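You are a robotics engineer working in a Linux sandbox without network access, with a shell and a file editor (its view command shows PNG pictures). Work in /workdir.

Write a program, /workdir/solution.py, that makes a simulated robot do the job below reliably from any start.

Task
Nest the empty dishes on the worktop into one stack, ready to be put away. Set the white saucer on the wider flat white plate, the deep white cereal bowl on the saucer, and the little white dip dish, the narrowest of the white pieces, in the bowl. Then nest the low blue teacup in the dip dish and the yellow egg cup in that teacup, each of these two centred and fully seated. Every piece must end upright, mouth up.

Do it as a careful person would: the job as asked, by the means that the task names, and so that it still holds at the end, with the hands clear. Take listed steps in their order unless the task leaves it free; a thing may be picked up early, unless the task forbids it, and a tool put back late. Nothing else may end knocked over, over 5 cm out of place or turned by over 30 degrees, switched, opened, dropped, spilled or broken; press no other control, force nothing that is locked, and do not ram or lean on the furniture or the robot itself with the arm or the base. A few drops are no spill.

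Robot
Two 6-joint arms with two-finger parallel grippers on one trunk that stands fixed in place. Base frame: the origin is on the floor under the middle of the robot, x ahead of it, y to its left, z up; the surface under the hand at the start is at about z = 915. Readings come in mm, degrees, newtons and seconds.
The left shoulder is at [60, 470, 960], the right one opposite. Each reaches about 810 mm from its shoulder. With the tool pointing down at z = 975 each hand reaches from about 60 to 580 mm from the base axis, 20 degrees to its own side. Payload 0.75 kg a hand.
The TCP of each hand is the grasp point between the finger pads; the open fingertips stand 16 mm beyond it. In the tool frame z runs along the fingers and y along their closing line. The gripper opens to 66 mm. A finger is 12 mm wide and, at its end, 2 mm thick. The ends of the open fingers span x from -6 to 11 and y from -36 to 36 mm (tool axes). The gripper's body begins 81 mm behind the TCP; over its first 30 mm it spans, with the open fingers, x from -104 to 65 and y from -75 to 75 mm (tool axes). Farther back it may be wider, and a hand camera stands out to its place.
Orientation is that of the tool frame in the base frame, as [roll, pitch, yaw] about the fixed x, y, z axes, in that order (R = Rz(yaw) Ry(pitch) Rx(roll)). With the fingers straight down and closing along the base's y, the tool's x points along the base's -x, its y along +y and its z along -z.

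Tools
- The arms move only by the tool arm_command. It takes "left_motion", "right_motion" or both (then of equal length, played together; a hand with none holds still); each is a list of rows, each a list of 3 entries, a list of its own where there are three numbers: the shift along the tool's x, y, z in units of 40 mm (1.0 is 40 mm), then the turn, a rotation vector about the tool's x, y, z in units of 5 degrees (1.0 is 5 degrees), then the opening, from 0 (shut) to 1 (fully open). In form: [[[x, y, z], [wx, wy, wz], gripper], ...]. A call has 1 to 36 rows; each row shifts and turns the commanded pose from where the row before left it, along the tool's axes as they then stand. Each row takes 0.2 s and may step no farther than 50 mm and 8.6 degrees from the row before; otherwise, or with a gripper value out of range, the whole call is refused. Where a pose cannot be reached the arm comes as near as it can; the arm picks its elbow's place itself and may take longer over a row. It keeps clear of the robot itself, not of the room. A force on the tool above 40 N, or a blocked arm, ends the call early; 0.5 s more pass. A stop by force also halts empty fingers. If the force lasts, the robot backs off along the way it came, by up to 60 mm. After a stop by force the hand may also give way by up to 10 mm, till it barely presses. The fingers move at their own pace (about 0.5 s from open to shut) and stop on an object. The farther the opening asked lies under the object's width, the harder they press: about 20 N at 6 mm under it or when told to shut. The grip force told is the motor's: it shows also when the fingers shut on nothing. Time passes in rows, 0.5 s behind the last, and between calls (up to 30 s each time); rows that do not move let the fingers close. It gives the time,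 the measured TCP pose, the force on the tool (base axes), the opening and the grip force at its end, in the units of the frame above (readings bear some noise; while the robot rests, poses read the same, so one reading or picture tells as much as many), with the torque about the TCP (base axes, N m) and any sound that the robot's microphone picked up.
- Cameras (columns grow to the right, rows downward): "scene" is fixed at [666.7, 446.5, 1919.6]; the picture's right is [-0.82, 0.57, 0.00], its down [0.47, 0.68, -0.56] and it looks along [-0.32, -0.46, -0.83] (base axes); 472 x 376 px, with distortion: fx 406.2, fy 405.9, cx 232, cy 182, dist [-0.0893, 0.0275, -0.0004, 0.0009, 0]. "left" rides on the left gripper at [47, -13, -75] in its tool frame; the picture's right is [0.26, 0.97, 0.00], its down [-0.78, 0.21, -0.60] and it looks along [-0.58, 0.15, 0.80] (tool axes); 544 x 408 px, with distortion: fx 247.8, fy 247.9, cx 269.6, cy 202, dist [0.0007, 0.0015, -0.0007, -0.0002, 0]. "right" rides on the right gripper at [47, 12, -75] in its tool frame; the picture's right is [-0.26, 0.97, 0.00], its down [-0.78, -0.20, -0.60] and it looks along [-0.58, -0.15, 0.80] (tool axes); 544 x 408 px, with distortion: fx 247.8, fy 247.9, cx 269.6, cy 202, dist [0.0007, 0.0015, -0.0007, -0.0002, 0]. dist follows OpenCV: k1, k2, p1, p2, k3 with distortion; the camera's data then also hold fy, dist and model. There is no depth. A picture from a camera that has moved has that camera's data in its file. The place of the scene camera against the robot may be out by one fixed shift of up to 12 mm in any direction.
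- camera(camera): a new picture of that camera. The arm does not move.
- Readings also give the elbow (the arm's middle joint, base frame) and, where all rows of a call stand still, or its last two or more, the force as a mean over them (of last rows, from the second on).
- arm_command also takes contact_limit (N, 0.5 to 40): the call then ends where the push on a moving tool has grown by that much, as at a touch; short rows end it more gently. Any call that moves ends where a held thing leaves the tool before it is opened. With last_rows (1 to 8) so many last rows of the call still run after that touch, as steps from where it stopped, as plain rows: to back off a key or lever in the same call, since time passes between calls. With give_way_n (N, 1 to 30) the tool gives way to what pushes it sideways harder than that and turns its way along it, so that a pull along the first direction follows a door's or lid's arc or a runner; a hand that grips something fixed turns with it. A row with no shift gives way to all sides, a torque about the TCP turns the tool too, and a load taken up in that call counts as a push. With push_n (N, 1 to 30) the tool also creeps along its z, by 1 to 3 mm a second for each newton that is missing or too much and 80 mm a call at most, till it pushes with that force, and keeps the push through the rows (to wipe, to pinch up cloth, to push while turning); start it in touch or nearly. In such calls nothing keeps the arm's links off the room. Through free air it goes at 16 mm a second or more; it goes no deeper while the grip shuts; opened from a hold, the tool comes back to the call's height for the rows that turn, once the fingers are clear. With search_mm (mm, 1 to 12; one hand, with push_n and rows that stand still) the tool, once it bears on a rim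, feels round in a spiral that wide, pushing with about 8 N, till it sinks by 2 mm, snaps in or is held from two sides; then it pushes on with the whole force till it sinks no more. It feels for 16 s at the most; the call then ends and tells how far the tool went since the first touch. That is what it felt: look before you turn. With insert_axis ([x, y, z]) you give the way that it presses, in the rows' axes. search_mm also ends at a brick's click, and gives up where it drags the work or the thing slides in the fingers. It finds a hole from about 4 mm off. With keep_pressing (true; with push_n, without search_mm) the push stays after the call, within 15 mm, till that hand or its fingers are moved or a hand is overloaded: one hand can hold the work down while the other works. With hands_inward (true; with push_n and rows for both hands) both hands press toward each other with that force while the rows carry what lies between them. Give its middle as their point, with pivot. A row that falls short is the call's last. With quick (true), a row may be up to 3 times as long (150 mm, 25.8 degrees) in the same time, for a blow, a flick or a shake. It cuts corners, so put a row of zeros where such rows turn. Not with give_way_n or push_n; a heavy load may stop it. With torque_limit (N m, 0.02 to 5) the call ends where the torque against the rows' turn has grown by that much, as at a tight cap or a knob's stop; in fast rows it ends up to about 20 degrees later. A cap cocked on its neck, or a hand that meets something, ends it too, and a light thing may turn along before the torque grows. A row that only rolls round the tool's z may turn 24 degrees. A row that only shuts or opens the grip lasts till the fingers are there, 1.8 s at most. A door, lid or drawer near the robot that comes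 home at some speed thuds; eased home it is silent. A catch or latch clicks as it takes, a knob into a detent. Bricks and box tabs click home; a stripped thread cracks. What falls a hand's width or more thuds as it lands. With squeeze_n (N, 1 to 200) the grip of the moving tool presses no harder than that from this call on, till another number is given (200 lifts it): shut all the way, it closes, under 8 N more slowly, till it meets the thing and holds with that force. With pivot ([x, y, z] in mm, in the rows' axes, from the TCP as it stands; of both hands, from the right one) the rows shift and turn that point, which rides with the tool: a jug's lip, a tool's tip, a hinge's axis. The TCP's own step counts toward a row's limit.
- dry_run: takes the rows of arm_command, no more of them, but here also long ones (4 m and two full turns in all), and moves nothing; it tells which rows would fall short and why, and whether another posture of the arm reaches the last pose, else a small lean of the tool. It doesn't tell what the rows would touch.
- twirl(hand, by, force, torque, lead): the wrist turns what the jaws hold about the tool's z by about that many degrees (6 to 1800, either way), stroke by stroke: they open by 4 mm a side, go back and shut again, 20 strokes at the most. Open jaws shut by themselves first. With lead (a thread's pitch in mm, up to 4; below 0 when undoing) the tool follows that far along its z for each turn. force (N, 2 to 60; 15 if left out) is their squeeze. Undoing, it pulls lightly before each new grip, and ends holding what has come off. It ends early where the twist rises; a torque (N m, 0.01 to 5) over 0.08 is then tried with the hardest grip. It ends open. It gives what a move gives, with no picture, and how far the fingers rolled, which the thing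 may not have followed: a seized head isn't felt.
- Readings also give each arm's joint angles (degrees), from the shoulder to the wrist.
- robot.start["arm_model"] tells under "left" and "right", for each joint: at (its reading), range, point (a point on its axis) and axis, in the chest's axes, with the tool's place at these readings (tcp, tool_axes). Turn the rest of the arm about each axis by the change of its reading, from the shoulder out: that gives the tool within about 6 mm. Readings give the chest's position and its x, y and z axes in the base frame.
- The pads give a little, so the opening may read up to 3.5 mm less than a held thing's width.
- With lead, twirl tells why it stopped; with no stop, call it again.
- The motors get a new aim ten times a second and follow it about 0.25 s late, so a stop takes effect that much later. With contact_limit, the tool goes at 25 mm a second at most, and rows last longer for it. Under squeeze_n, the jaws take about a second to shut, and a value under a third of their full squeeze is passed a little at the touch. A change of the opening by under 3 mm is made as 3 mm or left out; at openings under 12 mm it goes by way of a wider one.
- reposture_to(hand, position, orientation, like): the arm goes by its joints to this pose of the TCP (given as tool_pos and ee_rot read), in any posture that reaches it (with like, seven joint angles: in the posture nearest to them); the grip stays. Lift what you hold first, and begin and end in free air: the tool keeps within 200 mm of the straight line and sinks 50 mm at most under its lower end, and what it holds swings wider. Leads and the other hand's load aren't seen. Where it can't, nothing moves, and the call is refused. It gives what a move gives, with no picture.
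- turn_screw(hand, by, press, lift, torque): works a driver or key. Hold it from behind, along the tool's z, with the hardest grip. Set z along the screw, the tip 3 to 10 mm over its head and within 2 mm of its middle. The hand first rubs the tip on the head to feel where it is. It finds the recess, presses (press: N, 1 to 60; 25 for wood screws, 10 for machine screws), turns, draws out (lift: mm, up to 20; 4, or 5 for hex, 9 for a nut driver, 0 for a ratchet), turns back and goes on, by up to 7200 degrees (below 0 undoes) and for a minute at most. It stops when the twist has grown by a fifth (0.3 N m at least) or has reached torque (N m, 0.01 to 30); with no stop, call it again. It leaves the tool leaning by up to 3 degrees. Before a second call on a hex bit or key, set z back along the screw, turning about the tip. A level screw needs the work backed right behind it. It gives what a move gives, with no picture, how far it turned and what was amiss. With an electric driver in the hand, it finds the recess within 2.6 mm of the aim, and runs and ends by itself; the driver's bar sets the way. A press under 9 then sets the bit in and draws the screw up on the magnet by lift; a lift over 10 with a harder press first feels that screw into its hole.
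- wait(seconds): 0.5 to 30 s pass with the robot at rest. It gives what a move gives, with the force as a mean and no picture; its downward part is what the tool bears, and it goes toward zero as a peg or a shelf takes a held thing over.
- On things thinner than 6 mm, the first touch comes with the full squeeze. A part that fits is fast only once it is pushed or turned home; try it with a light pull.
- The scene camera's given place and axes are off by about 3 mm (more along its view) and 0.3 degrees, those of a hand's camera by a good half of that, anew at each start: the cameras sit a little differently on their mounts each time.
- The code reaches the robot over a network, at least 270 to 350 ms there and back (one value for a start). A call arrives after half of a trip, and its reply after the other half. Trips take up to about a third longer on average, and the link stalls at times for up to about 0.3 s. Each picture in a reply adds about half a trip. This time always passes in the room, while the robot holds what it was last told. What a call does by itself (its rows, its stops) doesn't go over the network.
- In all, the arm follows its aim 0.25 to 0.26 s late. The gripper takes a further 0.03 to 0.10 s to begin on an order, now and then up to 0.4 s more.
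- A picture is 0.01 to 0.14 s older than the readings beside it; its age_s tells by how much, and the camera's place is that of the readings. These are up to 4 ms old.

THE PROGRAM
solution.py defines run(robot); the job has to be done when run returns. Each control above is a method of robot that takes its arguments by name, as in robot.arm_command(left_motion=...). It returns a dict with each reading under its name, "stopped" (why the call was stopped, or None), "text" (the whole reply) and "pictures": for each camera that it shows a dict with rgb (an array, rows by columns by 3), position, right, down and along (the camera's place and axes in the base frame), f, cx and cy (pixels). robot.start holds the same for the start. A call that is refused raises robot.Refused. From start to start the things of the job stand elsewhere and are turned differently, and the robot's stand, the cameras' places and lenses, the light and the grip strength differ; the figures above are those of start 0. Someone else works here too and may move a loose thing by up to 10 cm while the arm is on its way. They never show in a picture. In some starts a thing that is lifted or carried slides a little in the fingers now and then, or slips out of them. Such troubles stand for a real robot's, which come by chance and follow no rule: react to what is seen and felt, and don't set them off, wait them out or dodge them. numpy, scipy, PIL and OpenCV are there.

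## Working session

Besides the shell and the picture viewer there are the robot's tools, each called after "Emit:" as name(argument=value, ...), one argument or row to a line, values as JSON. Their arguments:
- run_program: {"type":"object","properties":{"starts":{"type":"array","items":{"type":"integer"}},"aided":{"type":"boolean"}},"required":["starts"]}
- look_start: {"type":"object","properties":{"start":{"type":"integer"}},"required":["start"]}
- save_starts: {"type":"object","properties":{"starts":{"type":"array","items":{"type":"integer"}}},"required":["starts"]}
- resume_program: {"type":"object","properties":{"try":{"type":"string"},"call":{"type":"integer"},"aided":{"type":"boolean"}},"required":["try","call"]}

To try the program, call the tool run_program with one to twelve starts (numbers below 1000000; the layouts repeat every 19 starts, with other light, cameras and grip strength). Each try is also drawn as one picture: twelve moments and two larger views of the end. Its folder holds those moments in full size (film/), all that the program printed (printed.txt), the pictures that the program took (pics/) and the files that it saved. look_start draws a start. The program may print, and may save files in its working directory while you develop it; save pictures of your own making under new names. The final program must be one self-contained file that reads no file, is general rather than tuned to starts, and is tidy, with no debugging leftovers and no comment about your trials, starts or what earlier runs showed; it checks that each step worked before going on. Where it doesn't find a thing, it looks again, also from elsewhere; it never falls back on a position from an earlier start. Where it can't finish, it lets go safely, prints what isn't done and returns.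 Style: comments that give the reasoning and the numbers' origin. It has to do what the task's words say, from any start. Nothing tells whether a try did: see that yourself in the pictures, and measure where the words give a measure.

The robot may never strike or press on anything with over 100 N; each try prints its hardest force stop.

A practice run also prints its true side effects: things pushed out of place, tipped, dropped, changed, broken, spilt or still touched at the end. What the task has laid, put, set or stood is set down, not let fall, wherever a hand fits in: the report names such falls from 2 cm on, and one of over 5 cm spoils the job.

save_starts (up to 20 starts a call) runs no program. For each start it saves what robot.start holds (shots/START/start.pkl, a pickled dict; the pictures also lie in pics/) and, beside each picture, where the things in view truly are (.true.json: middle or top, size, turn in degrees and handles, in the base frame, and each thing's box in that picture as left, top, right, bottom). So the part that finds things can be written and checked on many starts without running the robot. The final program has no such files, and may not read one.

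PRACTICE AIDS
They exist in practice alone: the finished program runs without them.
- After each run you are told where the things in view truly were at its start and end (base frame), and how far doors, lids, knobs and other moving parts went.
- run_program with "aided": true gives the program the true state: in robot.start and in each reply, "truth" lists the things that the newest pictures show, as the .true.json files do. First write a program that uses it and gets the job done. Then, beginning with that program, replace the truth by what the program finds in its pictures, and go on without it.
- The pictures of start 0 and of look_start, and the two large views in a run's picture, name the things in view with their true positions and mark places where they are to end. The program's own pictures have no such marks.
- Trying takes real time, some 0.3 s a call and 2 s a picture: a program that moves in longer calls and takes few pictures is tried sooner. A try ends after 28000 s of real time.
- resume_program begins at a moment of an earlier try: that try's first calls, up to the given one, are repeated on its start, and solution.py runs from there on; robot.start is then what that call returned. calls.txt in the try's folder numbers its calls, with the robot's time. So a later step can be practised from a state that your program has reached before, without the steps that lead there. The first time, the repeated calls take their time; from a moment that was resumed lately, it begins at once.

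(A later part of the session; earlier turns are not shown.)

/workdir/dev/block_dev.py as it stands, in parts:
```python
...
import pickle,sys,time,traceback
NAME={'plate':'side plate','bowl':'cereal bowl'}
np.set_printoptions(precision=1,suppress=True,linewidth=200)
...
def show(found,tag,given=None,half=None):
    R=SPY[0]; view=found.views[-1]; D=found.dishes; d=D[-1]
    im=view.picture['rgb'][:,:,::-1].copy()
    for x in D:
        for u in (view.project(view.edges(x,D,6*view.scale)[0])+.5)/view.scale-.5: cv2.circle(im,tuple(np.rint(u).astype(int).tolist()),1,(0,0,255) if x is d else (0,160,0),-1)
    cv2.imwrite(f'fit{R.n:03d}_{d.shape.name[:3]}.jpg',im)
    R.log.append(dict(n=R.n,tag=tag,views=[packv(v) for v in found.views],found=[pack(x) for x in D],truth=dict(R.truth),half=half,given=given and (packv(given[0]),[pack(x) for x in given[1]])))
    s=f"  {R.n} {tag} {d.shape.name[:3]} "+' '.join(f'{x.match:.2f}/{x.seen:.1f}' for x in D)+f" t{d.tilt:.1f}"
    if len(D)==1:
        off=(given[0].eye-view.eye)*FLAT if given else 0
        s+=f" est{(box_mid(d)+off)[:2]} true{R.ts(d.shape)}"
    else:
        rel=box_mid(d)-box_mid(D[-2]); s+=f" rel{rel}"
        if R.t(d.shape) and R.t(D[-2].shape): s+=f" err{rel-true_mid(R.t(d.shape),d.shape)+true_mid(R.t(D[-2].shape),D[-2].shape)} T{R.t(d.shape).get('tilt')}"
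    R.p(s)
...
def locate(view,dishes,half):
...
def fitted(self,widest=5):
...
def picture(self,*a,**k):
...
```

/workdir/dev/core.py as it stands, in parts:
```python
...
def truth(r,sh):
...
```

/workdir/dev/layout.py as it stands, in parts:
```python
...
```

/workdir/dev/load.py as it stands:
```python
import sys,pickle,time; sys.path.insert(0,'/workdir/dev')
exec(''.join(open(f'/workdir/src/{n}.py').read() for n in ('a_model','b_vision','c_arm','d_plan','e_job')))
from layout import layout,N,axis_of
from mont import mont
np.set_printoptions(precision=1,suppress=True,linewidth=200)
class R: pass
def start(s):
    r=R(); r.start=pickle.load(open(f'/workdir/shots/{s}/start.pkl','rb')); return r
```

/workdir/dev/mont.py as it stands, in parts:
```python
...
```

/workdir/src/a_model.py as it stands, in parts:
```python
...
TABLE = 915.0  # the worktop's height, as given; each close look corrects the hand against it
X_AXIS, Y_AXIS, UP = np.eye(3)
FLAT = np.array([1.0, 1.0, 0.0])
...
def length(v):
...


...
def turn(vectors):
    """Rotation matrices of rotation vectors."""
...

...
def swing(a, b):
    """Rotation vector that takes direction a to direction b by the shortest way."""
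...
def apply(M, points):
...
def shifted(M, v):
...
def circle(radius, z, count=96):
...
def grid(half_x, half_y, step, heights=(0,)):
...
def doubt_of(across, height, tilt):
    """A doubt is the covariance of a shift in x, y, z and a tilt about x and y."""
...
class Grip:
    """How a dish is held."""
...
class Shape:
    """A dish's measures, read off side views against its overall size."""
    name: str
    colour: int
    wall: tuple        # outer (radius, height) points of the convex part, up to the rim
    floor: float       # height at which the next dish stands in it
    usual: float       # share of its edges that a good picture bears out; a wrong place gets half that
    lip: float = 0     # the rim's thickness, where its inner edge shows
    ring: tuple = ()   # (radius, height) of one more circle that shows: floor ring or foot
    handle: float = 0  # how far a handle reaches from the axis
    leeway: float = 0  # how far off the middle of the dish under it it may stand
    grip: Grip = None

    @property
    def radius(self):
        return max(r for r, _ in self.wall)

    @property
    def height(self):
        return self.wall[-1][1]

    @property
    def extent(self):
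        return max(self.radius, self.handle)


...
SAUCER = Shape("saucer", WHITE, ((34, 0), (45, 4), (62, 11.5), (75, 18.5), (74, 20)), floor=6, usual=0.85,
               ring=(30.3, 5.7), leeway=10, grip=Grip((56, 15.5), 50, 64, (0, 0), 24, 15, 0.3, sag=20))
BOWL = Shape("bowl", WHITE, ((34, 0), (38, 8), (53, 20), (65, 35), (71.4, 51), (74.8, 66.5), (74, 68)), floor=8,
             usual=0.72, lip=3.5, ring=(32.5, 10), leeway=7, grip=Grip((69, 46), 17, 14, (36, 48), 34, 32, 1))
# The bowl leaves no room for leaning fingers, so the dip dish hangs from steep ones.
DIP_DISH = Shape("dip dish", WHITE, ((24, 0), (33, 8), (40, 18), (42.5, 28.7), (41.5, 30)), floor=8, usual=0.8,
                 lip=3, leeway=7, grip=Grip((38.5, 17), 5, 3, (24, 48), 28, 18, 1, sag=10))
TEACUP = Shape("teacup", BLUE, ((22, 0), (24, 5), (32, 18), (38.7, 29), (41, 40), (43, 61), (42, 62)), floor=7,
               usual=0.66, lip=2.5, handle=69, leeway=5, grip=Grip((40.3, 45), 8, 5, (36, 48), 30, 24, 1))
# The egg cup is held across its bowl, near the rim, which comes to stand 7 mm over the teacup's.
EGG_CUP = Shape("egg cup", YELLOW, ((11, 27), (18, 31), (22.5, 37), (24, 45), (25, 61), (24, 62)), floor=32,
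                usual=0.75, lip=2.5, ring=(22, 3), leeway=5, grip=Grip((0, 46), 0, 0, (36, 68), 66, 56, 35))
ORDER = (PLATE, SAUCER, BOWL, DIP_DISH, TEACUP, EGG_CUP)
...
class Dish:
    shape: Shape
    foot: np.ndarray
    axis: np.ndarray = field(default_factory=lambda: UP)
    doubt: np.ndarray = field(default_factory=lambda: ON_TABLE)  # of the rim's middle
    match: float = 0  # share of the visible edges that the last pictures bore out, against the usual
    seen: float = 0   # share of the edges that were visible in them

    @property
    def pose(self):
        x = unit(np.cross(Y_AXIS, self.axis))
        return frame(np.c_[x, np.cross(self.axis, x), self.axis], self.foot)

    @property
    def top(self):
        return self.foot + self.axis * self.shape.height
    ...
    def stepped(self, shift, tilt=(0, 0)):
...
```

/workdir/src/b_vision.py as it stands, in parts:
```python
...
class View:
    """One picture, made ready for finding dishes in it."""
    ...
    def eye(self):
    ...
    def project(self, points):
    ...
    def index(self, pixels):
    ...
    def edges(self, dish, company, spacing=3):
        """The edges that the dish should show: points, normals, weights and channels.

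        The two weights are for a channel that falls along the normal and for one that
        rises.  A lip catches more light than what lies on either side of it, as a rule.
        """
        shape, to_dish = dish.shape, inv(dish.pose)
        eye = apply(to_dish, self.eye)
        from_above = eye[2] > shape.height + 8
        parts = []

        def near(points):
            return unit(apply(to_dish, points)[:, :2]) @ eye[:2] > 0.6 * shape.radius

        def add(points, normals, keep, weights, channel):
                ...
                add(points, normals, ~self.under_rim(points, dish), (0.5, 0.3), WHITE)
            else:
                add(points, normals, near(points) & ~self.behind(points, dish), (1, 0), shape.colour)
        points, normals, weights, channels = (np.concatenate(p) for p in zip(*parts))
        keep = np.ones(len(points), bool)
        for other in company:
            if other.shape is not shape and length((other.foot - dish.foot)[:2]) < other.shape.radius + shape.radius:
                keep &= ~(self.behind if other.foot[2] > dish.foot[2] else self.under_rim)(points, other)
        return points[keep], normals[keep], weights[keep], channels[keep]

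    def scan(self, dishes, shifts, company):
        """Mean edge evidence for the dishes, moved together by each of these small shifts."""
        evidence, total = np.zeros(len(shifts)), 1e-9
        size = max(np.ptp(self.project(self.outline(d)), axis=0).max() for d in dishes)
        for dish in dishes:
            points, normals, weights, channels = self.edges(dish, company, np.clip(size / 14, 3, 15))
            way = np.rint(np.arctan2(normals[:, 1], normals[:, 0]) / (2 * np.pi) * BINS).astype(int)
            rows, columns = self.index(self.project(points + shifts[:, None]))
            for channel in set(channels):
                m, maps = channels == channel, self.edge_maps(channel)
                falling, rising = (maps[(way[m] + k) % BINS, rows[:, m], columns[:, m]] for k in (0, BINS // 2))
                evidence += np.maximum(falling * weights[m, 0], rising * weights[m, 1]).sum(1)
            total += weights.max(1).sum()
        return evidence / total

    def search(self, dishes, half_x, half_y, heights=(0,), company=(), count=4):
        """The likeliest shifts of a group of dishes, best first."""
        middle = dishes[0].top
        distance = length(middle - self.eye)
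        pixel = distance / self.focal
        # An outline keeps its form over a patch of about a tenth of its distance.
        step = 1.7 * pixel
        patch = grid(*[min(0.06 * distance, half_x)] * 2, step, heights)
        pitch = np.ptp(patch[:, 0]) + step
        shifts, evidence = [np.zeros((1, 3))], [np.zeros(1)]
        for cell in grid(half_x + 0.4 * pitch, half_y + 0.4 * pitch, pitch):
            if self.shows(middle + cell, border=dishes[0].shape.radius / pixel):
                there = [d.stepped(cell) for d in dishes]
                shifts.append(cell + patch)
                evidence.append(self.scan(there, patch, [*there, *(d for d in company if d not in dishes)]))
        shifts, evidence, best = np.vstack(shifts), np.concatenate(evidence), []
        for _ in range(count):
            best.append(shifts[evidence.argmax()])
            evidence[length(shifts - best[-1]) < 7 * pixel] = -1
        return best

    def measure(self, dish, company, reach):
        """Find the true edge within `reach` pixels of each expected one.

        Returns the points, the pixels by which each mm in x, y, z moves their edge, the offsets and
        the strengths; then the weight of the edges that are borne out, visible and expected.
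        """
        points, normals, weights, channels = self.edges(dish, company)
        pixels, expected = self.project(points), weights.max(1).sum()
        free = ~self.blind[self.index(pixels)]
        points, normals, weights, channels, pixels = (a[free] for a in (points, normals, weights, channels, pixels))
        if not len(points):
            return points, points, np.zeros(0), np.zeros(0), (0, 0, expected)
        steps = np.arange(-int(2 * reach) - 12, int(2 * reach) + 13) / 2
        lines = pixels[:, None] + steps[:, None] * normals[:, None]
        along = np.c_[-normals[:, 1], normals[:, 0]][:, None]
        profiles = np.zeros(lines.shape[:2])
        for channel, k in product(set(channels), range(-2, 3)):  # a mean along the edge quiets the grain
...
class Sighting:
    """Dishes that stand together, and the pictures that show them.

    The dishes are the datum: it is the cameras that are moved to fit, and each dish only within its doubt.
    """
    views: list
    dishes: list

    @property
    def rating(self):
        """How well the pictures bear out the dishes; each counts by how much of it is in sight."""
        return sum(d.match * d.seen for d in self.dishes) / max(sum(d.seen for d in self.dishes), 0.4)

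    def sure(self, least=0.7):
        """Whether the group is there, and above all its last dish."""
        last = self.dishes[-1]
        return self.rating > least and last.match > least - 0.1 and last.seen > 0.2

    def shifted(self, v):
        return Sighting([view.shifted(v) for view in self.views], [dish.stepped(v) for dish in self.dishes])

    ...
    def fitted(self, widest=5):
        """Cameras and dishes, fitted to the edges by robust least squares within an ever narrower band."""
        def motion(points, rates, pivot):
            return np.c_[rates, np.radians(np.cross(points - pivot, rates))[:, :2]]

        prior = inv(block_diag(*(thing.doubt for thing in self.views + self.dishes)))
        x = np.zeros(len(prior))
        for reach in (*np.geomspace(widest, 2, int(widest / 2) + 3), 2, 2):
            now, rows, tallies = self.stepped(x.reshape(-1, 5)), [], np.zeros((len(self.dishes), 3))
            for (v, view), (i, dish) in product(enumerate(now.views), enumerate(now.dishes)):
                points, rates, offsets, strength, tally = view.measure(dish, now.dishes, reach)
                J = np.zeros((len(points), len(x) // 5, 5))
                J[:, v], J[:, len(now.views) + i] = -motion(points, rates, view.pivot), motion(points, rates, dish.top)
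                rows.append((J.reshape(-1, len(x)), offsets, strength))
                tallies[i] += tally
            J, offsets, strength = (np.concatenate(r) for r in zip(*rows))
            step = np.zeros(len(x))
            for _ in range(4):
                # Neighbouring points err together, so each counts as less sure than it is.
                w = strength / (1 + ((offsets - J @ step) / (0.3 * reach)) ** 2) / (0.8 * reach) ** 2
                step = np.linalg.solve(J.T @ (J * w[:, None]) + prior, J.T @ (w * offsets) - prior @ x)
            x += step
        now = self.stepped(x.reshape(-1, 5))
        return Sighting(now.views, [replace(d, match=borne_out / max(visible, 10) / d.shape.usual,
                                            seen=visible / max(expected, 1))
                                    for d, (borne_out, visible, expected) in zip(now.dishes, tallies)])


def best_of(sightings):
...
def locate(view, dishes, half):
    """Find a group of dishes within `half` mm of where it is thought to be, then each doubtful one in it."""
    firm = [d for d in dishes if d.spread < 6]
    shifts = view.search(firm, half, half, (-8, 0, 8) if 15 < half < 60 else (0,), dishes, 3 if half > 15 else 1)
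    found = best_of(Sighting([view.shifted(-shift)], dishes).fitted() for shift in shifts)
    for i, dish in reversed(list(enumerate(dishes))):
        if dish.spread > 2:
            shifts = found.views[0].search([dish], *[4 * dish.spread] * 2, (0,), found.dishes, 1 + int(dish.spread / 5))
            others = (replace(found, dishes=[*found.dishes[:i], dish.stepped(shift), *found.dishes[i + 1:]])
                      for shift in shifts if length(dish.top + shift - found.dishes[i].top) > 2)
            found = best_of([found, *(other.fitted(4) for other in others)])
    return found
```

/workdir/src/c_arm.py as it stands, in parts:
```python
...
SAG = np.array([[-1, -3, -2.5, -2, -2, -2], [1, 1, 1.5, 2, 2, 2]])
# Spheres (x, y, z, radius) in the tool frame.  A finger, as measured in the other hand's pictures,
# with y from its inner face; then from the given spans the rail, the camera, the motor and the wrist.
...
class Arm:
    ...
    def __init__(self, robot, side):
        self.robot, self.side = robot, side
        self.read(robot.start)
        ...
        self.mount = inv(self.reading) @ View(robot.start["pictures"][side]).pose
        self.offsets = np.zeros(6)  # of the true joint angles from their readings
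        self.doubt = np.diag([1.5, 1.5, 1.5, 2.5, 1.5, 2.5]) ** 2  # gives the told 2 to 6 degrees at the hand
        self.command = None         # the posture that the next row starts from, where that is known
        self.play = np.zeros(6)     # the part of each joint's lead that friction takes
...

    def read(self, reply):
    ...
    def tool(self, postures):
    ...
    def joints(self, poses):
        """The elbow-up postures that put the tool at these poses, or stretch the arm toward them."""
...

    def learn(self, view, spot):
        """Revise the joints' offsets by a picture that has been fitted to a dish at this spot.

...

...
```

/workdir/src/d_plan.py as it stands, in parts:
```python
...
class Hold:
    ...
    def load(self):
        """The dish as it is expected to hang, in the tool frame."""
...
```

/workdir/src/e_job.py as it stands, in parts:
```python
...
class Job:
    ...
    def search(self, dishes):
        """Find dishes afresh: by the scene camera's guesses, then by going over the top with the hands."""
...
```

View /workdir/dev/v.png

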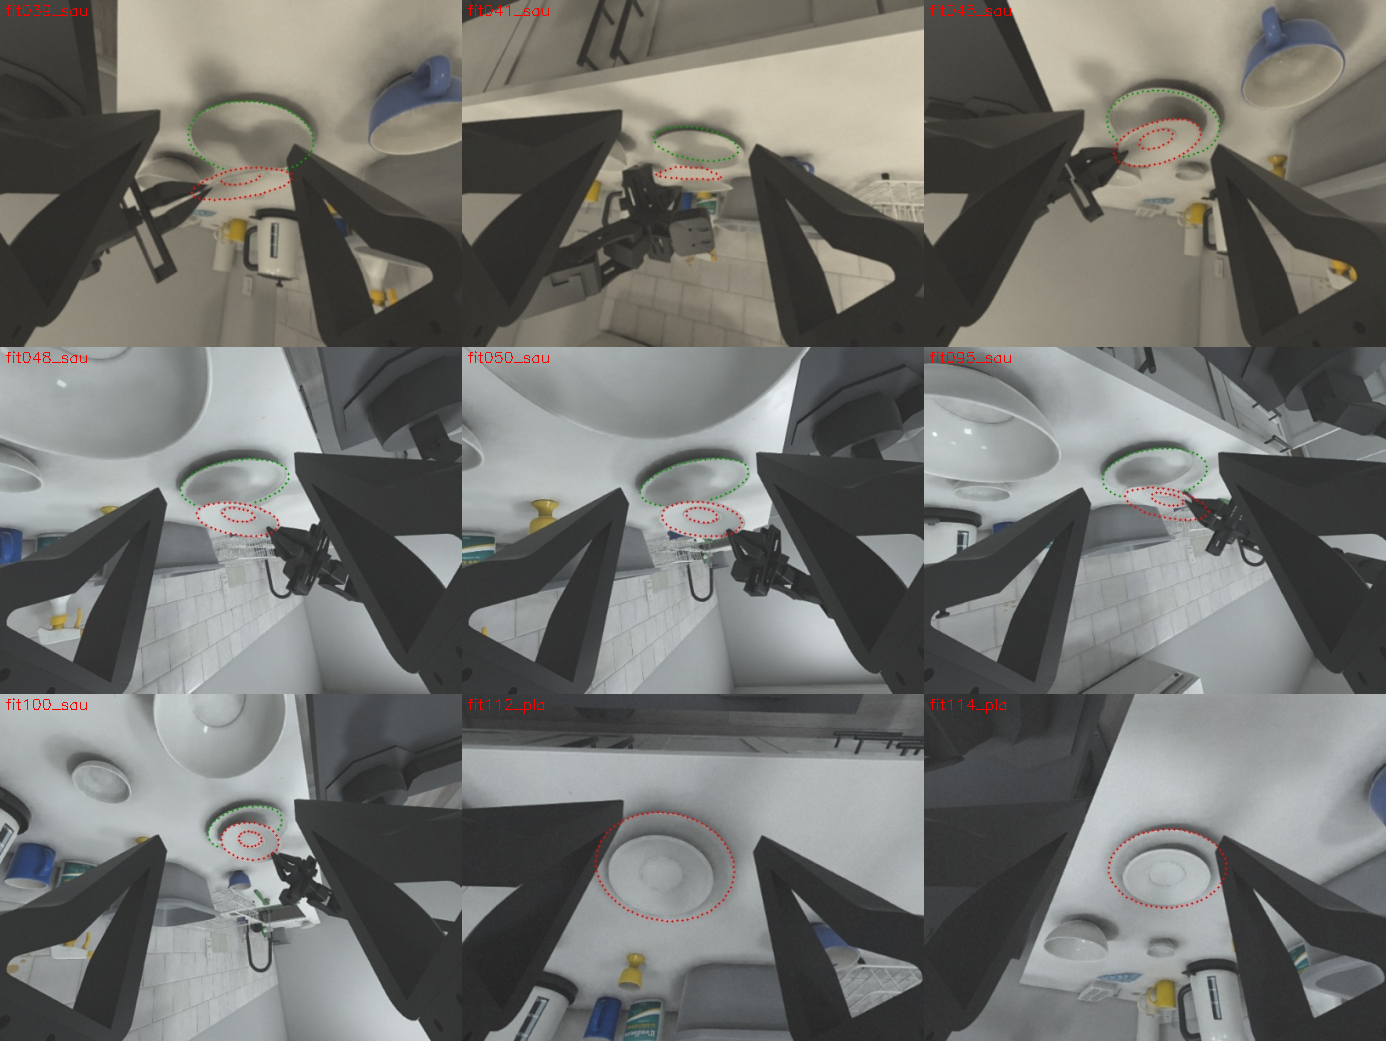

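```bash
cd /workdir; grep -h "exam\|sear" runs/016_start56/trace.txt | grep -v rel | cut -c1-110 | head -40; cat > dev/tstat.py <<'E'
import pickle,glob,numpy as np,sys,collections
np.set_printoptions(precision=2,suppress=True,linewidth=200)
S=collections.defaultdict(list)
for f in glob.glob(f'/workdir/runs/{sys.argv[1]}_start*/log.pkl'):
    log,P=pickle.load(open(f,'rb'))
    for e in log:
        for d in e['found']:
            if d['seen']>0.3: S[(e['tag'],d['name'],len(e['found'])>1)].append(d['match'])
for k in sorted(S): print(k,len(S[k]),np.percentile(S[k],[2,10,25,50,90]))
E
python3 dev/tstat.py 016
```

```text
  6 exam sau 1.06/0.9 t0.0 est[283.5 718.2] true[287. 715. 925.]t0
  8 exam tea 0.95/1.0 t0.0 est[505.3 632.2] true[510.5 640.4 946. ]t0
  10 exam pla 1.07/0.8 t0.0 est[375.  352.2] true[373. 362. 925.]t0
  12 exam egg 1.11/1.0 t0.0 est[646.9 265.2] true[634. 278. 946.]t0
  14 exam bow 1.00/1.0 t0.0 est[301.6  66. ] true[306.  68. 949.]t0
  19 exam dip 0.46/1.0 t0.0 est[ 913.3 -228.2] true[531.  85. 930.]t0
  19 exam dip 0.52/1.0 t0.0 est[ 962.9 -214. ] true[531.  85. 930.]t0
  21 exam dip 0.45/1.0 t0.0 est[ 835.5 -312.4] true[531.  85. 930.]t0
  21 exam dip 0.76/1.0 t0.0 est[1009.1 -457.5] true[531.  85. 930.]t0
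  25 exam dip 0.50/1.0 t0.0 est[ 930.8 -229.4] true[531.  85. 930.]t0
  25 exam dip 0.53/1.0 t0.0 est[ 928.9 -185.3] true[531.  85. 930.]t0
  27 exam dip 0.46/1.0 t0.0 est[ 743. -499.] true[531.  85. 930.]t0
  27 exam dip 0.73/1.0 t0.0 est[ 914.5 -354.6] true[531.  85. 930.]t0
  30 exam dip 1.11/1.0 t0.0 est[526.5  83.9] true[531.  85. 930.]t0
  112 exam pla 0.79/0.8 t0.0 est[365.6 360.6] true[373. 362. 925.]t0
  112 exam pla 0.79/0.8 t0.0 est[365.6 360.6] true[373. 362. 925.]t0
  114 exam pla 0.83/0.9 t0.0 est[365.  355.5] true[373. 362. 925.]t0
  114 exam pla 0.83/0.9 t0.0 est[365.  355.5] true[373. 362. 925.]t0
  118 exam pla 0.44/0.8 t0.0 est[ 563.  -464.3] true[373. 362. 925.]t0
  118 exam pla 0.43/0.8 t0.0 est[ 550.2 -399.8] true[373. 362. 925.]t0
  120 exam pla 0.42/1.0 t0.0 est[ 714.8 -257.9] true[373. 362. 925.]t0
  120 exam pla 0.57/0.9 t0.0 est[ 871.5 -359.2] true[373. 362. 925.]t0
  122 exam pla 0.40/1.0 t0.0 est[ 795.6 -478.3] true[373. 362. 925.]t0
  122 exam pla 0.56/0.9 t0.0 est[ 608.4 -468.3] true[373. 362. 925.]t0
  124 exam pla 0.59/0.5 t0.0 est[ 582.  -438.6] true[373. 362. 925.]t0
  126 exam pla 0.39/1.0 t0.0 est[ 644.8 -384. ] true[373. 362. 925.]t0
  128 exam pla 0.43/1.0 t0.0 est[ 703.6 -139.6] true[373. 362. 925.]t0
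  131 exam pla 0.35/0.7 t0.0 est[309.6  45.4] true[373. 362. 925.]t0
  133 exam pla 1.04/1.0 t0.0 est[365.9 361.4] true[373. 362. 925.]t0
  135 exam pla 1.09/0.5 t0.0 est[363.3 358.4] true[373. 362. 925.]t0
  137 exam pla 0.56/1.0 t0.0 est[ 630.6 1033.1] true[373. 362. 925.]t0
('BOTH', 'bowl', True) 81 [0.9  1.   1.04 1.09 1.16]
('BOTH', 'dip dish', True) 51 [0.29 0.6  0.81 0.92 1.07]
('BOTH', 'egg cup', True) 4 [0.7  0.73 0.78 0.83 0.89]
('BOTH', 'plate', True) 110 [0.79 0.85 0.9  0.93 0.99]
('BOTH', 'saucer', True) 110 [0.66 0.87 1.03 1.08 1.13]
('BOTH', 'teacup', True) 38 [0.39 0.73 0.83 0.92 1.01]
('exam', 'bowl', False) 11 [0.96 0.97 1.03 1.09 1.17]
('exam', 'bowl', True) 279 [0.37 0.56 0.93 1.07 1.18]
('exam', 'dip dish', False) 35 [0.41 0.46 0.54 0.73 1.14]
('exam', 'dip dish', True) 129 [0.37 0.45 0.65 0.9  1.11]
('exam', 'egg cup', False) 34 [0.08 0.14 0.37 0.68 1.07]
('exam', 'egg cup', True) 8 [0.82 0.83 0.86 0.92 1.14]
('exam', 'plate', False) 66 [0.39 0.5  0.76 0.85 1.05]
('exam', 'plate', True) 377 [0.18 0.39 0.78 0.92 1.02]
('exam', 'saucer', False) 25 [0.33 0.48 0.58 1.02 1.11]
('exam', 'saucer', True) 373 [0.35 0.53 0.8  1.08 1.15]
('exam', 'teacup', False) 18 [0.88 0.92 0.95 1.03 1.1 ]
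('exam', 'teacup', True) 80 [0.59 0.7  0.82 0.97 1.12]
('glance', 'bowl', False) 39 [0.84 0.87 0.89 0.96 1.  ]
('glance', 'bowl', True) 106 [0.53 0.88 0.96 0.99 1.06]
('glance', 'dip dish', False) 65 [0.57 0.72 0.76 0.85 0.9 ]
('glance', 'dip dish', True) 60 [0.1  0.27 0.4  0.56 0.85]
('glance', 'egg cup', False) 139 [0.58 0.61 0.75 0.87 1.01]
('glance', 'plate', False) 30 [0.56 0.78 0.88 0.94 1.01]
('glance', 'plate', True) 127 [0.61 0.74 0.82 0.85 0.92]
('glance', 'saucer', False) 13 [0.83 0.84 0.89 0.96 1.09]
('glance', 'saucer', True) 122 [0.35 0.45 0.53 0.7  1.09]
('glance', 'teacup', False) 92 [0.65 0.82 0.88 0.98 1.07]
('glance', 'teacup', True) 22 [0.36 0.38 0.4  0.46 0.76]
('pick', 'bowl', False) 20 [0.8  0.91 1.   1.08 1.17]
('pick', 'bowl', True) 33 [0.21 0.93 0.97 1.01 1.22]
('pick', 'dip dish', False) 22 [0.87 0.92 0.96 1.   1.06]
('pick', 'dip dish', True) 20 [0.04 0.07 0.18 0.51 1.  ]
('pick', 'egg cup', False) 15 [0.22 0.51 0.77 0.88 1.06]
('pick', 'egg cup', True) 1 [0.6 0.6 0.6 0.6 0.6]
('pick', 'plate', True) 23 [0.4  0.55 0.85 0.94 1.02]
('pick', 'saucer', False) 26 [0.43 0.74 0.81 0.86 1.02]
('pick', 'saucer', True) 19 [0.64 0.89 1.01 1.12 1.16]
('pick', 'teacup', False) 22 [0.79 0.86 0.9  0.94 1.04]
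('pick', 'teacup', True) 24 [0.72 0.74 0.81 0.87 1.19]
('watch', 'bowl', True) 148 [0.84 0.9  0.97 1.06 1.18]
('watch', 'dip dish', True) 94 [0.4  0.68 0.79 0.88 1.03]
('watch', 'egg cup', True) 2 [0.9  0.9  0.9  0.91 0.91]
('watch', 'plate', True) 188 [0.61 0.75 0.83 0.89 1.  ]
('watch', 'saucer', True) 188 [0.73 0.79 0.92 1.07 1.13]
('watch', 'teacup', True) 57 [0.63 0.72 0.79 0.91 1.07]
```

```bash
cd /workdir; cat > dev/tf2.py <<'E'
import pickle,glob,numpy as np
np.set_printoptions(precision=1,suppress=True,linewidth=200)
A=[]
for f in glob.glob('/workdir/runs/01[56]_start*/joints.pkl'):
    for j in pickle.load(open(f,'rb')):
        if j.get('F') is not None: A.append((j['q'][2],np.linalg.norm(j['F']),j['q'][4],int(f.split('start')[1].split('/')[0]),j['load'] is not None))
A=np.array(A)
for lo,hi in ((40,46),(46,50),(50,54),(54,58),(58,64),(64,75),(75,100),(100,180)):
    m=(A[:,0]>=lo)&(A[:,0]<hi)
    if m.any(): print(lo,hi,m.sum(),np.sort(A[m,1])[-8:],np.sort(A[m,1]*np.sin(np.radians(A[m,0]-11.3)/2))[-4:])
E
python3 dev/tf2.py; cat dev/tplan.py; grep -n "^ *23[0-9]\|^ *24[0-4]" runs/016_start45/calls.txt | head -20
```

```text
46 50 69 [31.7 32.  32.6 33.  33.8 34.5 34.9 37.6] [10.5 11.1 11.1 12.2]
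50 54 26 [27.2 27.5 28.  29.3 30.7 31.3 31.9 34.8] [10.2 10.8 10.9 11.7]
54 58 58 [27.7 27.7 27.8 28.4 28.8 28.9 29.  31.3] [10.9 10.9 11.  11.5]
58 64 105 [27.4 27.5 27.6 28.9 29.1 30.6 30.9 31. ] [12.4 12.5 12.6 13.2]
64 75 408 [27.3 27.4 28.1 28.1 28.4 28.5 29.2 29.2] [13.2 13.3 13.4 14.1]
75 100 854 [23.1 23.2 23.3 23.3 23.5 23.6 23.8 25.8] [13.5 13.6 13.7 14. ]
100 180 434 [17.6 17.7 17.8 20.7 23.7 25.6 28.8 33.7] [22.6 24.4 27.5 30.3]
from load import *
for s in map(int,sys.argv[1:]) if len(sys.argv)>1 else range(19):
    r=start(s); job=Job(r); top=job.top; th=layout(s); t0=time.time()
    for sh,n in zip(ORDER,N):
        top.places.append(Dish(sh,np.r_[axis_of(th[n])[:2],TABLE])); top.record(top.places[-1:])
    top.handle=th['teacup']['yaw']; view=View(r.start['pictures']['scene']); line=f'{s:2d}'
    for sh in ORDER[1:]:
        m=top.plan(top.loose[sh])
        if not m:
            m=top.relay(top.loose[sh],view)
            if not m: line+=' NONE'; break
            line+=f' ({m.hold.arm.side[0]}{m.hold.pitch} {m.cost:.1f} {m.spot[0]:.0f},{m.spot[1]:.0f})'; top.record([Dish(sh,m.spot)]); m=top.plan(top.loose[sh])
        arm=m.hold.arm; arm.reading=arm.tool(m.postures[-1])
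        arm.load=m.hold.load; arm.opening=0; top.loose.pop(sh)
        w,=[a for a in job.arms if a is not arm]; w.reading=w.tool(w.rest); w.opening=66
        D=[*top.stack,arm.load.moved(arm.pose)]
        c1,p1=top.vantage(w,D,320); v=copy(view); v.pose=w.tool(p1)@w.mount; c2,p2=top.vantage(w,D,320,[v.eye]); e2=(w.tool(p2)@w.mount)[:3,3]
        T=D[-1].top; ang=length(swing(unit(v.eye-T),unit(e2-T)))
        line+=f' |{arm.side[0]}{m.hold.pitch} {m.bearings[0]}>{m.bearings[-1]} {m.cost:.1f} e{arm.joints(m.hold.on(Dish(sh,top.seat),m.bearings[-1]))[2]:.0f} w{c1:.0f},{c2:.0f} {ang:.0f}'
        arm.load=None; top.stack.append(Dish(sh,top.seat))
    print(line,f'{time.time()-t0:.0f}s')
230:230 504.8 s camera
231:231 507.0 s arm_command
232:232 508.6 s arm_command
233:233 509.7 s arm_command
234:234 511.4 s arm_command
235:235 513.7 s arm_command
236:236 514.9 s arm_command
237:237 515.3 s camera
238:238 524.0 s arm_command
239:239 528.2 s arm_command
240:240 530.4 s arm_command
241:241 531.7 s arm_command
242:242 532.9 s arm_command
243:243 534.5 s arm_command
244:244 535.6 s reposture_to
2300:2300 6274.9 s arm_command
2301:2301 6275.3 s camera
2302:2302 6280.8 s arm_command
2303:2303 6281.1 s camera
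2304:2304 6286.2 s arm_command
```

```bash
cd /workdir; cp -r src src_v2; python3 - <<'E'
import re
def sub(path, old, new, count=1):
    s=open(path).read()
    assert s.count(old)>=1, (path, old)
    assert count!=1 or s.count(old)==1, (path, old, s.count(old))
    open(path,'w').write(s.replace(old,new))
A,B,C,D,E_=[f'src/{n}.py' for n in ('a_model','b_vision','c_arm','d_plan','e_job')]
# ---- model
sub(A,"ring=(30.3, 5.7), leeway=10,","ring=(30.3, 5.7), leeway=14,")
sub(A,"ring=(32.5, 10), leeway=7,","ring=(32.5, 10), leeway=11,")
sub(A,"lip=3, leeway=7, grip=Grip((38.5, 17), 5, 3, (24, 48), 28, 18, 1, sag=10))","lip=3, leeway=11, grip=Grip((38.5, 17), 5, 3, (24, 48), 28, 16, 0.6, sag=10))")
sub(A,"handle=69, leeway=5,","handle=69, leeway=8,")
sub(A,"ring=(22, 3), leeway=5,","ring=(22, 3), leeway=7,")
sub(A,"(0, 0), 24, 15, 0.3, sag=20)","(0, 0), 24, 15, 0.4, sag=20)")
sub(A,'''    seen: float = 0   # share of the edges that were visible in them
''','''    seen: float = 0   # share of its edges that were visible in them
''')
sub(A,'''    @property
    def lowest(self):''','''    @property
    def plain(self):
        """Whether enough of it showed for its place to be trusted."""
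        return self.seen > 0.35 and self.match > 0.7

    @property
    def lowest(self):''')
# ---- vision
sub(B,'''        """The edges that the dish should show: points, normals, weights and channels.

        The two weights are for a channel that falls along the normal and for one that
        rises.  A lip catches more light than what lies on either side of it, as a rule.
        """''','''        """The edges that the dish should show: points, normals, weights and channels; then its weight if it stood alone.

        The two weights are for a channel that falls along the normal and for one that
        rises.  A lip catches more light than what lies on either side of it, as a rule.
        """''')
sub(B,"return points[keep], normals[keep], weights[keep], channels[keep]","return points[keep], normals[keep], weights[keep], channels[keep], weights.max(1).sum()")
sub(B,"points, normals, weights, channels = self.edges(dish, company, np.clip(size / 14, 3, 15))","points, normals, weights, channels, _ = self.edges(dish, company, np.clip(size / 14, 3, 15))")
sub(B,'''        points, normals, weights, channels = self.edges(dish, company)
        pixels, expected = self.project(points), weights.max(1).sum()
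''','''        points, normals, weights, channels, expected = self.edges(dish, company)
        pixels = self.project(points)
''')
sub(B,'''    def search(self, dishes, half_x, half_y, heights=(0,), company=(), count=4):
        """The likeliest shifts of a group of dishes, best first."""
        middle = dishes[0].top
        distance = length(middle - self.eye)
        pixel = distance / self.focal
        # An outline keeps its form over a patch of about a tenth of its distance.
        step = 1.7 * pixel
        patch = grid(*[min(0.06 * distance, half_x)] * 2, step, heights)
        pitch = np.ptp(patch[:, 0]) + step
        shifts, evidence = [np.zeros((1, 3))], [np.zeros(1)]
        for cell in grid(half_x + 0.4 * pitch, half_y + 0.4 * pitch, pitch):
''','''    def search(self, dishes, half_x, half_y, half_z=0, company=(), count=4):
        """The likeliest shifts of a group of dishes, best first."""
        middle = dishes[0].top
        distance = length(middle - self.eye)
        pixel = distance / self.focal
        # Where the height is in doubt too, the plane that is searched is tipped toward the camera.
        plane = turn(swing(UP, (self.eye - middle) * [half_z ** 2, half_z ** 2, half_x ** 2])).T
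        # An outline keeps its form over a patch of about a tenth of its distance.
        step = 1.7 * pixel
        patch = grid(*[min(0.06 * distance, half_x)] * 2, step, (-half_z, 0, half_z) if half_z > 5 else (0,))
        pitch = np.ptp(patch[:, 0]) + step
        shifts, evidence, patch = [np.zeros((1, 3))], [np.zeros(1)], patch @ plane
        for cell in grid(half_x + 0.4 * pitch, half_y + 0.4 * pitch, pitch) @ plane:
''')
sub(B,'''    views: list
    dishes: list
''','''    views: list
    dishes: list
    doubt: np.ndarray = None  # that the fit leaves of the last camera's pose
''')
sub(B,"last.seen > 0.2","last.seen > 0.15")
sub(B,"return Sighting([view.shifted(v) for view in self.views], [dish.stepped(v) for dish in self.dishes])",
      "return replace(self, views=[view.shifted(v) for view in self.views], dishes=[d.stepped(v) for d in self.dishes])")
sub(B,'''                step = np.linalg.solve(J.T @ (J * w[:, None]) + prior, J.T @ (w * offsets) - prior @ x)
            x += step
        now = self.stepped(x.reshape(-1, 5))
        return Sighting(now.views, [replace(d, match=borne_out / max(visible, 10) / d.shape.usual,
                                            seen=visible / max(expected, 1))
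                                    for d, (borne_out, visible, expected) in zip(now.dishes, tallies)])
''','''                doubt = inv(J.T @ (J * w[:, None]) + prior)
                step = doubt @ (J.T @ (w * offsets) - prior @ x)
            x += step
        now, last = self.stepped(x.reshape(-1, 5)), slice(5 * len(self.views) - 5, 5 * len(self.views))
        dishes = [replace(d, match=borne_out / max(visible, 10) / d.shape.usual, seen=visible / max(expected, 1))
                  for d, (borne_out, visible, expected) in zip(now.dishes, tallies)]
        return Sighting(now.views, dishes, doubt[last, last])
''')
sub(B,'''    firm = [d for d in dishes if d.spread < 6]
    shifts = view.search(firm, half, half, (-8, 0, 8) if 15 < half < 60 else (0,), dishes, 3 if half > 15 else 1)
    found = best_of(Sighting([view.shifted(-shift)], dishes).fitted() for shift in shifts)
    for i, dish in reversed(list(enumerate(dishes))):
        if dish.spread > 2:
            shifts = found.views[0].search([dish], *[4 * dish.spread] * 2, (0,), found.dishes, 1 + int(dish.spread / 5))
''','''    firm = [d for d in dishes if d.spread < 6]
    shifts = view.search(firm, half, half, min(half / 2, 8) * (half < 60), dishes, 3 if half > 15 else 1)
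    found = best_of(Sighting([view.shifted(-shift)], dishes).fitted() for shift in shifts)
    for i, dish in reversed(list(enumerate(dishes))):
        # A dish that others hide would only be drawn to their edges.
        if dish.spread > 2 and (dish is dishes[-1] or found.dishes[i].seen > 0.35):
            shifts = found.views[0].search([dish], *[4 * dish.spread] * 2, 0, found.dishes, 1 + int(dish.spread / 5))
''')
# ---- arm
sub(C,'''        self.offsets = np.zeros(6)  # of the true joint angles from their readings
        self.doubt = np.diag([1.5, 1.5, 1.5, 2.5, 1.5, 2.5]) ** 2  # gives the told 2 to 6 degrees at the hand
''','''        self.offsets = np.zeros(6)  # of the true joint angles from their readings
        self.doubt = OFFSETS
''')
sub(C,'''# Spheres (x, y''','''OFFSETS = np.diag([1.5, 1.5, 1.5, 2.5, 1.5, 2.5]) ** 2  # covariance of the joints' errors: the told 2 to 6 degrees in all
LASTING = 0.96  # the share of those errors that is left from one look to the next, as posture and load change
# Spheres (x, y''')
s=open(C).read()
i=s.index("    def learn(self")
s=s[:i]+'''    def learn(self, found):
        """Revise the joints' offsets by this hand's picture of some dishes; a step of a Kalman filter.

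        The picture gives height and tilt against the worktop.  Across it the dishes are known only
        roughly; returns the shift that takes them to where this hand finds them.
        """
        def miss(posture, point):
            M = self.tool(posture) @ self.mount @ inv(view.pose)
            return np.r_[apply(M, point) - point, swing(UP, M[:3, 2])[:2]]

        view, spot = found.views[-1], found.dishes[0].foot
        self.offsets, self.doubt = LASTING * self.offsets, OFFSETS + LASTING ** 2 * (self.doubt - OFFSETS)
        posture = self.posture
        now = miss(posture, view.pivot)
        J = np.array([miss(posture + nudge, view.pivot) - now for nudge in np.eye(6)]).T
        # A dish that is far from where it was has been moved, and says nothing about the hand's place.
        noise = found.doubt + doubt_of(10 if length(miss(posture, spot)[:2]) < 35 else 1000, 1, 0.4)
        gain = self.doubt @ J.T @ inv(J @ self.doubt @ J.T + noise)
        self.offsets, self.doubt = self.offsets - gain @ now, self.doubt - gain @ J @ self.doubt
        return miss(self.posture, spot)[:3] * FLAT


'''
open(C,'w').write(s)
E
sed -i 's/view.edges(x,D,6\*view.scale)\[0\]/view.edges(x,D,6*view.scale)[0]/' dev/block_dev.py
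cat > dev/replay.py <<'E'
from load import *
def unpack(d): return Dish({s.name:s for s in ORDER}[d['name']],d['foot'],d['axis'],d['doubt'],d['match'],d['seen'])
NAME={'plate':'side plate','bowl':'cereal bowl'}
def true_mid(truth,sh):
    t=truth.get(NAME.get(sh.name,sh.name))
    if t is None: return np.full(3,np.nan)
    c=np.array(t['centre'],float)
    if t['name']=='teacup':
        a=np.radians(t['yaw']); c[:2]-=13*np.array([np.cos(a),np.sin(a)])
    return c
class Run:
    def __init__(s,name):
        s.name=name; s.no=int(name.split('start')[1]); s.log,s.P=pickle.load(open(f'/workdir/runs/{name}/log.pkl','rb'))
    def pic(s,n):
        p=dict(s.P[n]); p['rgb']=cv2.imdecode(p['rgb'],1); return p
    def view(s,v):
        w=View(s.pic(v['n']),v['scale']); w.pose,w.pivot,w.doubt=v['pose'],v['pivot'],v['doubt']; return w
def draw(found,name):
    view=found.views[-1]; D=found.dishes; im=view.picture['rgb'][:,:,::-1].copy()
    for x in D:
        for u in (view.project(view.edges(x,D,6*view.scale)[0])+.5)/view.scale-.5: cv2.circle(im,tuple(np.rint(u).astype(int).tolist()),1,(0,0,255) if x is D[-1] else (0,160,0),-1)
    cv2.imwrite(name,im)
E
cd dev; python3 - <<'E'
from replay import *
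r=Run('016_start44'); e=r.log[0]; print({k:(v if k!='rgb' else 0) for k,v in r.P[e['n']].items()})
E
```

```text
{'position': array([ 280.8,  262.5, 1227.1]), 'right': array([-0.1,  1. , -0. ]), 'down': array([0.7, 0.1, 0.7]), 'along': array([ 0.7,  0.1, -0.7]), 'f': 247.8, 'cx': 269.6, 'cy': 202.0, 'fy': 247.9, 'dist': array([ 0.,  0., -0., -0.,  0.]), 'model': 'radial', 'age_s': 0.042, 'rgb': 0, 'n': 9}
```

```bash
cd /workdir/dev; cat > tlearn.py <<'E'
from replay import *
import collections
rows=[]
for name in sys.argv[1:]:
    r=Run(name); JL=pickle.load(open(f'/workdir/runs/{name}/joints.pkl','rb')); job=Job(start(r.no%19)); arms={a.side:a for a in job.arms}
    rng=np.random.default_rng(r.no); b0=rng.normal(0,7,3)*FLAT; bias=collections.defaultdict(lambda:b0); done=set(); worst=0
    for e in r.log:
        if e['tag'] not in('exam','pick') or e['n'] in done: continue
        F=[unpack(d) for d in e['found']]; G=[unpack(d) for d in e['given'][1]]
        T=true_mid(e['truth'],F[0].shape)
        if not (Sighting([],F).rating>0.75 or (e['tag']=='pick' and len(F)==1 and F[0].shape is EGG_CUP)) or T[2]>TABLE+F[0].shape.height/2+2 or (e['half']>100): continue
        done.add(e['n']); arm=arms[[j for j in JL if j['n']<=e['n']][-1]['side']]
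        v=e['given'][0]; view=View(r.pic(v['n']),v['scale']); arm.reading=view.pose@inv(arm.mount)
        view.pose,view.pivot,view.doubt=arm.pose@arm.mount,arm.pose[:3,3],v['doubt']
        D=[replace(f,doubt=g.doubt) for f,g in zip(F,G)]
        D=[d.stepped((T+bias[D[0].shape]-D[0].foot)*FLAT) for d in D]
        found=locate(view,D,max(e['half'],8)); fv=found.views[-1]
        M=fv.pose@inv(view.pose); dz=(apply(M,view.pivot)-view.pivot)[2]; dt=length(swing(UP,M[:3,2]))
        if not found.sure(0.55): print('  miss',name,e['n'],e['tag'],F[-1].shape.name,'%.2f'%found.rating,'was %.2f'%Sighting([],F).rating); continue
        found=found.shifted(arm.learn(found)); bias[D[0].shape]=(found.dishes[0].foot-T)*FLAT
        M=arm.pose@arm.mount@inv(found.views[-1].pose); rest=apply(M,found.dishes[0].foot)-found.dishes[0].foot
        rows.append((e['tag']=='pick',v['scale']<1,dz,dt,length(bias[D[0].shape]),rest[2],length(swing(UP,M[:3,2])),abs(arm.offsets).max()))
        if F[-1].shape is EGG_CUP and e['tag']=='pick': print('  ',name,e['n'],'%.2f'%found.rating,np.array(rows[-1][2:]),arm.offsets)
    print(name,[a.offsets for a in job.arms],flush=True)
R=np.array(rows,float)
for nm,m in (('exam',R[:,0]==0),('pick1',(R[:,0]==1)&(R[:,1]==0)),('pick2',R[:,1]==1)):
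    print(nm,m.sum(),'dz dt xy restz restt maxoff rms',np.sqrt((R[m,2:]**2).mean(0)),'max',abs(R[m,2:]).max(0))
E
(python3 tlearn.py 016_start43 016_start44 016_start42 > /tmp/a.txt &  python3 tlearn.py 016_start47 016_start48 016_start56 016_start46 > /tmp/b.txt; wait); cat /tmp/a.txt /tmp/b.txt
```

```text
   016_start43 207 0.96 [-0.1  3.3  2.8 -1.   2.1  3.8] [ 1.2  1.1 -0.7 -3.8  1.  -3.4]
   016_start43 210 1.04 [ 1.1  1.   3.4 -0.2  0.6  3.8] [ 1.2  1.2 -0.8 -3.8  0.7 -3.4]
   016_start43 272 0.82 [-1.6  3.   2.6 -0.8  2.3  5. ] [ 1.4  1.5 -1.2 -5.   1.6 -2.3]
   016_start43 274 0.89 [ 1.   0.6  2.9 -0.1  0.4  5. ] [ 1.3  1.5 -1.2 -5.   1.4 -2.2]
   016_start43 339 0.61 [-1.2  0.8  8.8 -0.1  0.6  4.9] [ 1.2  1.7 -1.3 -4.9  2.1 -2.9]
  miss 016_start43 390 exam dip dish 0.87 was 0.83
016_start43 [array([-0.1,  0.9, -0.5,  0.3,  2.5,  0.2]), array([ 1.6,  1.3, -1. , -5.2,  2.7, -2.6])]
   016_start44 224 0.72 [ 2.1  0.8  3.9 -0.1  0.7  1.9] [ 0.1  0.6 -0.4 -1.9  0.5 -1.8]
   016_start44 226 0.79 [-0.1  0.4  3.4 -0.1  0.3  1.8] [ 0.1  0.6 -0.5 -1.8  0.5 -1.7]
   016_start44 248 0.88 [-7.4  0.4  2.1  0.5  0.6  1.6] [ 0.1  0.4  0.2 -1.6 -0.1 -1.5]
   016_start44 250 1.00 [-0.4  0.5  2.   0.1  0.3  1.5] [ 0.1  0.4  0.3 -1.5 -0.3 -1.4]
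016_start44 [array([-0.1,  0.1, -0.2,  0.9, -0.1, -4.5]), array([ 0.3,  0.3,  0.3, -2.1, -0.1, -1.4])]
   016_start42 245 0.75 [ 6.4  0.6  5.1 -0.2  0.2  4.9] [-1.5 -0.2  0.   4.9 -1.4 -2.1]
   016_start42 248 0.71 [ 0.7  0.1  4.2 -0.   0.   4.7] [-1.5 -0.3  0.   4.7 -1.4 -2. ]
   016_start42 269 0.89 [-7.6  0.3  1.3  0.3  0.6  4.5] [-1.4 -0.5  0.4  4.5 -1.5 -1.8]
   016_start42 271 1.02 [-1.1  0.6  0.6  0.1  0.5  4.4] [-1.4 -0.6  0.6  4.4 -1.7 -1.7]
016_start42 [array([ 0.6, -0.1, -0.3, -2.2, -0.4, -3.6]), array([-0.9,  0.1,  0.1,  4.4, -1. , -1.8])]
exam 113 dz dt xy restz restt maxoff rms [2.7 1.3 6.9 0.9 0.6 3.6] max [12.4  5.  40.8  6.6  2.1  5.7]
pick1 25 dz dt xy restz restt maxoff rms [3.  1.6 6.3 0.3 0.8 3.8] max [ 7.6  3.3 11.2  1.   2.3  6.2]
pick2 24 dz dt xy restz restt maxoff rms [0.9 0.5 6.  0.1 0.3 3.7] max [ 2.5  1.  10.6  0.2  0.6  6. ]
  miss 016_start47 330 pick dip dish 0.80 was 0.80
016_start47 [array([ 0.6,  0. , -0.3, -1.8, -0.6,  2.8]), array([-0.3, -0.3,  0.7, -0.2,  0.2, -0.3])]
   016_start48 214 1.00 [ 5.2  1.8 10.7 -0.5  0.6  2.4] [ 1.7 -0.  -0.7 -2.4 -0.3  2.1]
   016_start48 216 1.09 [-1.2  0.6 10.4  0.   0.4  2.2] [ 1.6  0.1 -0.7 -2.2 -0.5  2. ]
016_start48 [array([ 0.1,  0.4, -0.1,  3.3,  1.9, -2.1]), array([ 1.4, -0.1, -0.3, -1.3,  0.6,  1.6])]
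016_start56 [array([ 1.6, -0.5, -0. , -3.6,  1. ,  0.7]), array([-0.2, -0.8,  0.5,  0.6, -0. ,  0.2])]
016_start46 [array([ 1.1, -0.5,  0.7, -2.6, -0.3,  1.2]), array([ 1.1, -0. ,  1.4, -2.3, -0.6, -1.1])]
exam 120 dz dt xy restz restt maxoff rms [3.3 1.3 9.5 0.7 0.6 2.5] max [ 8.9  3.5 54.3  3.5  2.3  5.3]
pick1 19 dz dt xy restz restt maxoff rms [3.6 1.2 5.1 0.3 0.5 2.4] max [ 8.   2.3 10.7  0.6  0.9  4.5]
pick2 19 dz dt xy restz restt maxoff rms [1.3 0.5 4.9 0.2 0.3 2.5] max [ 2.8  0.8 10.4  0.4  0.5  4.3]
```

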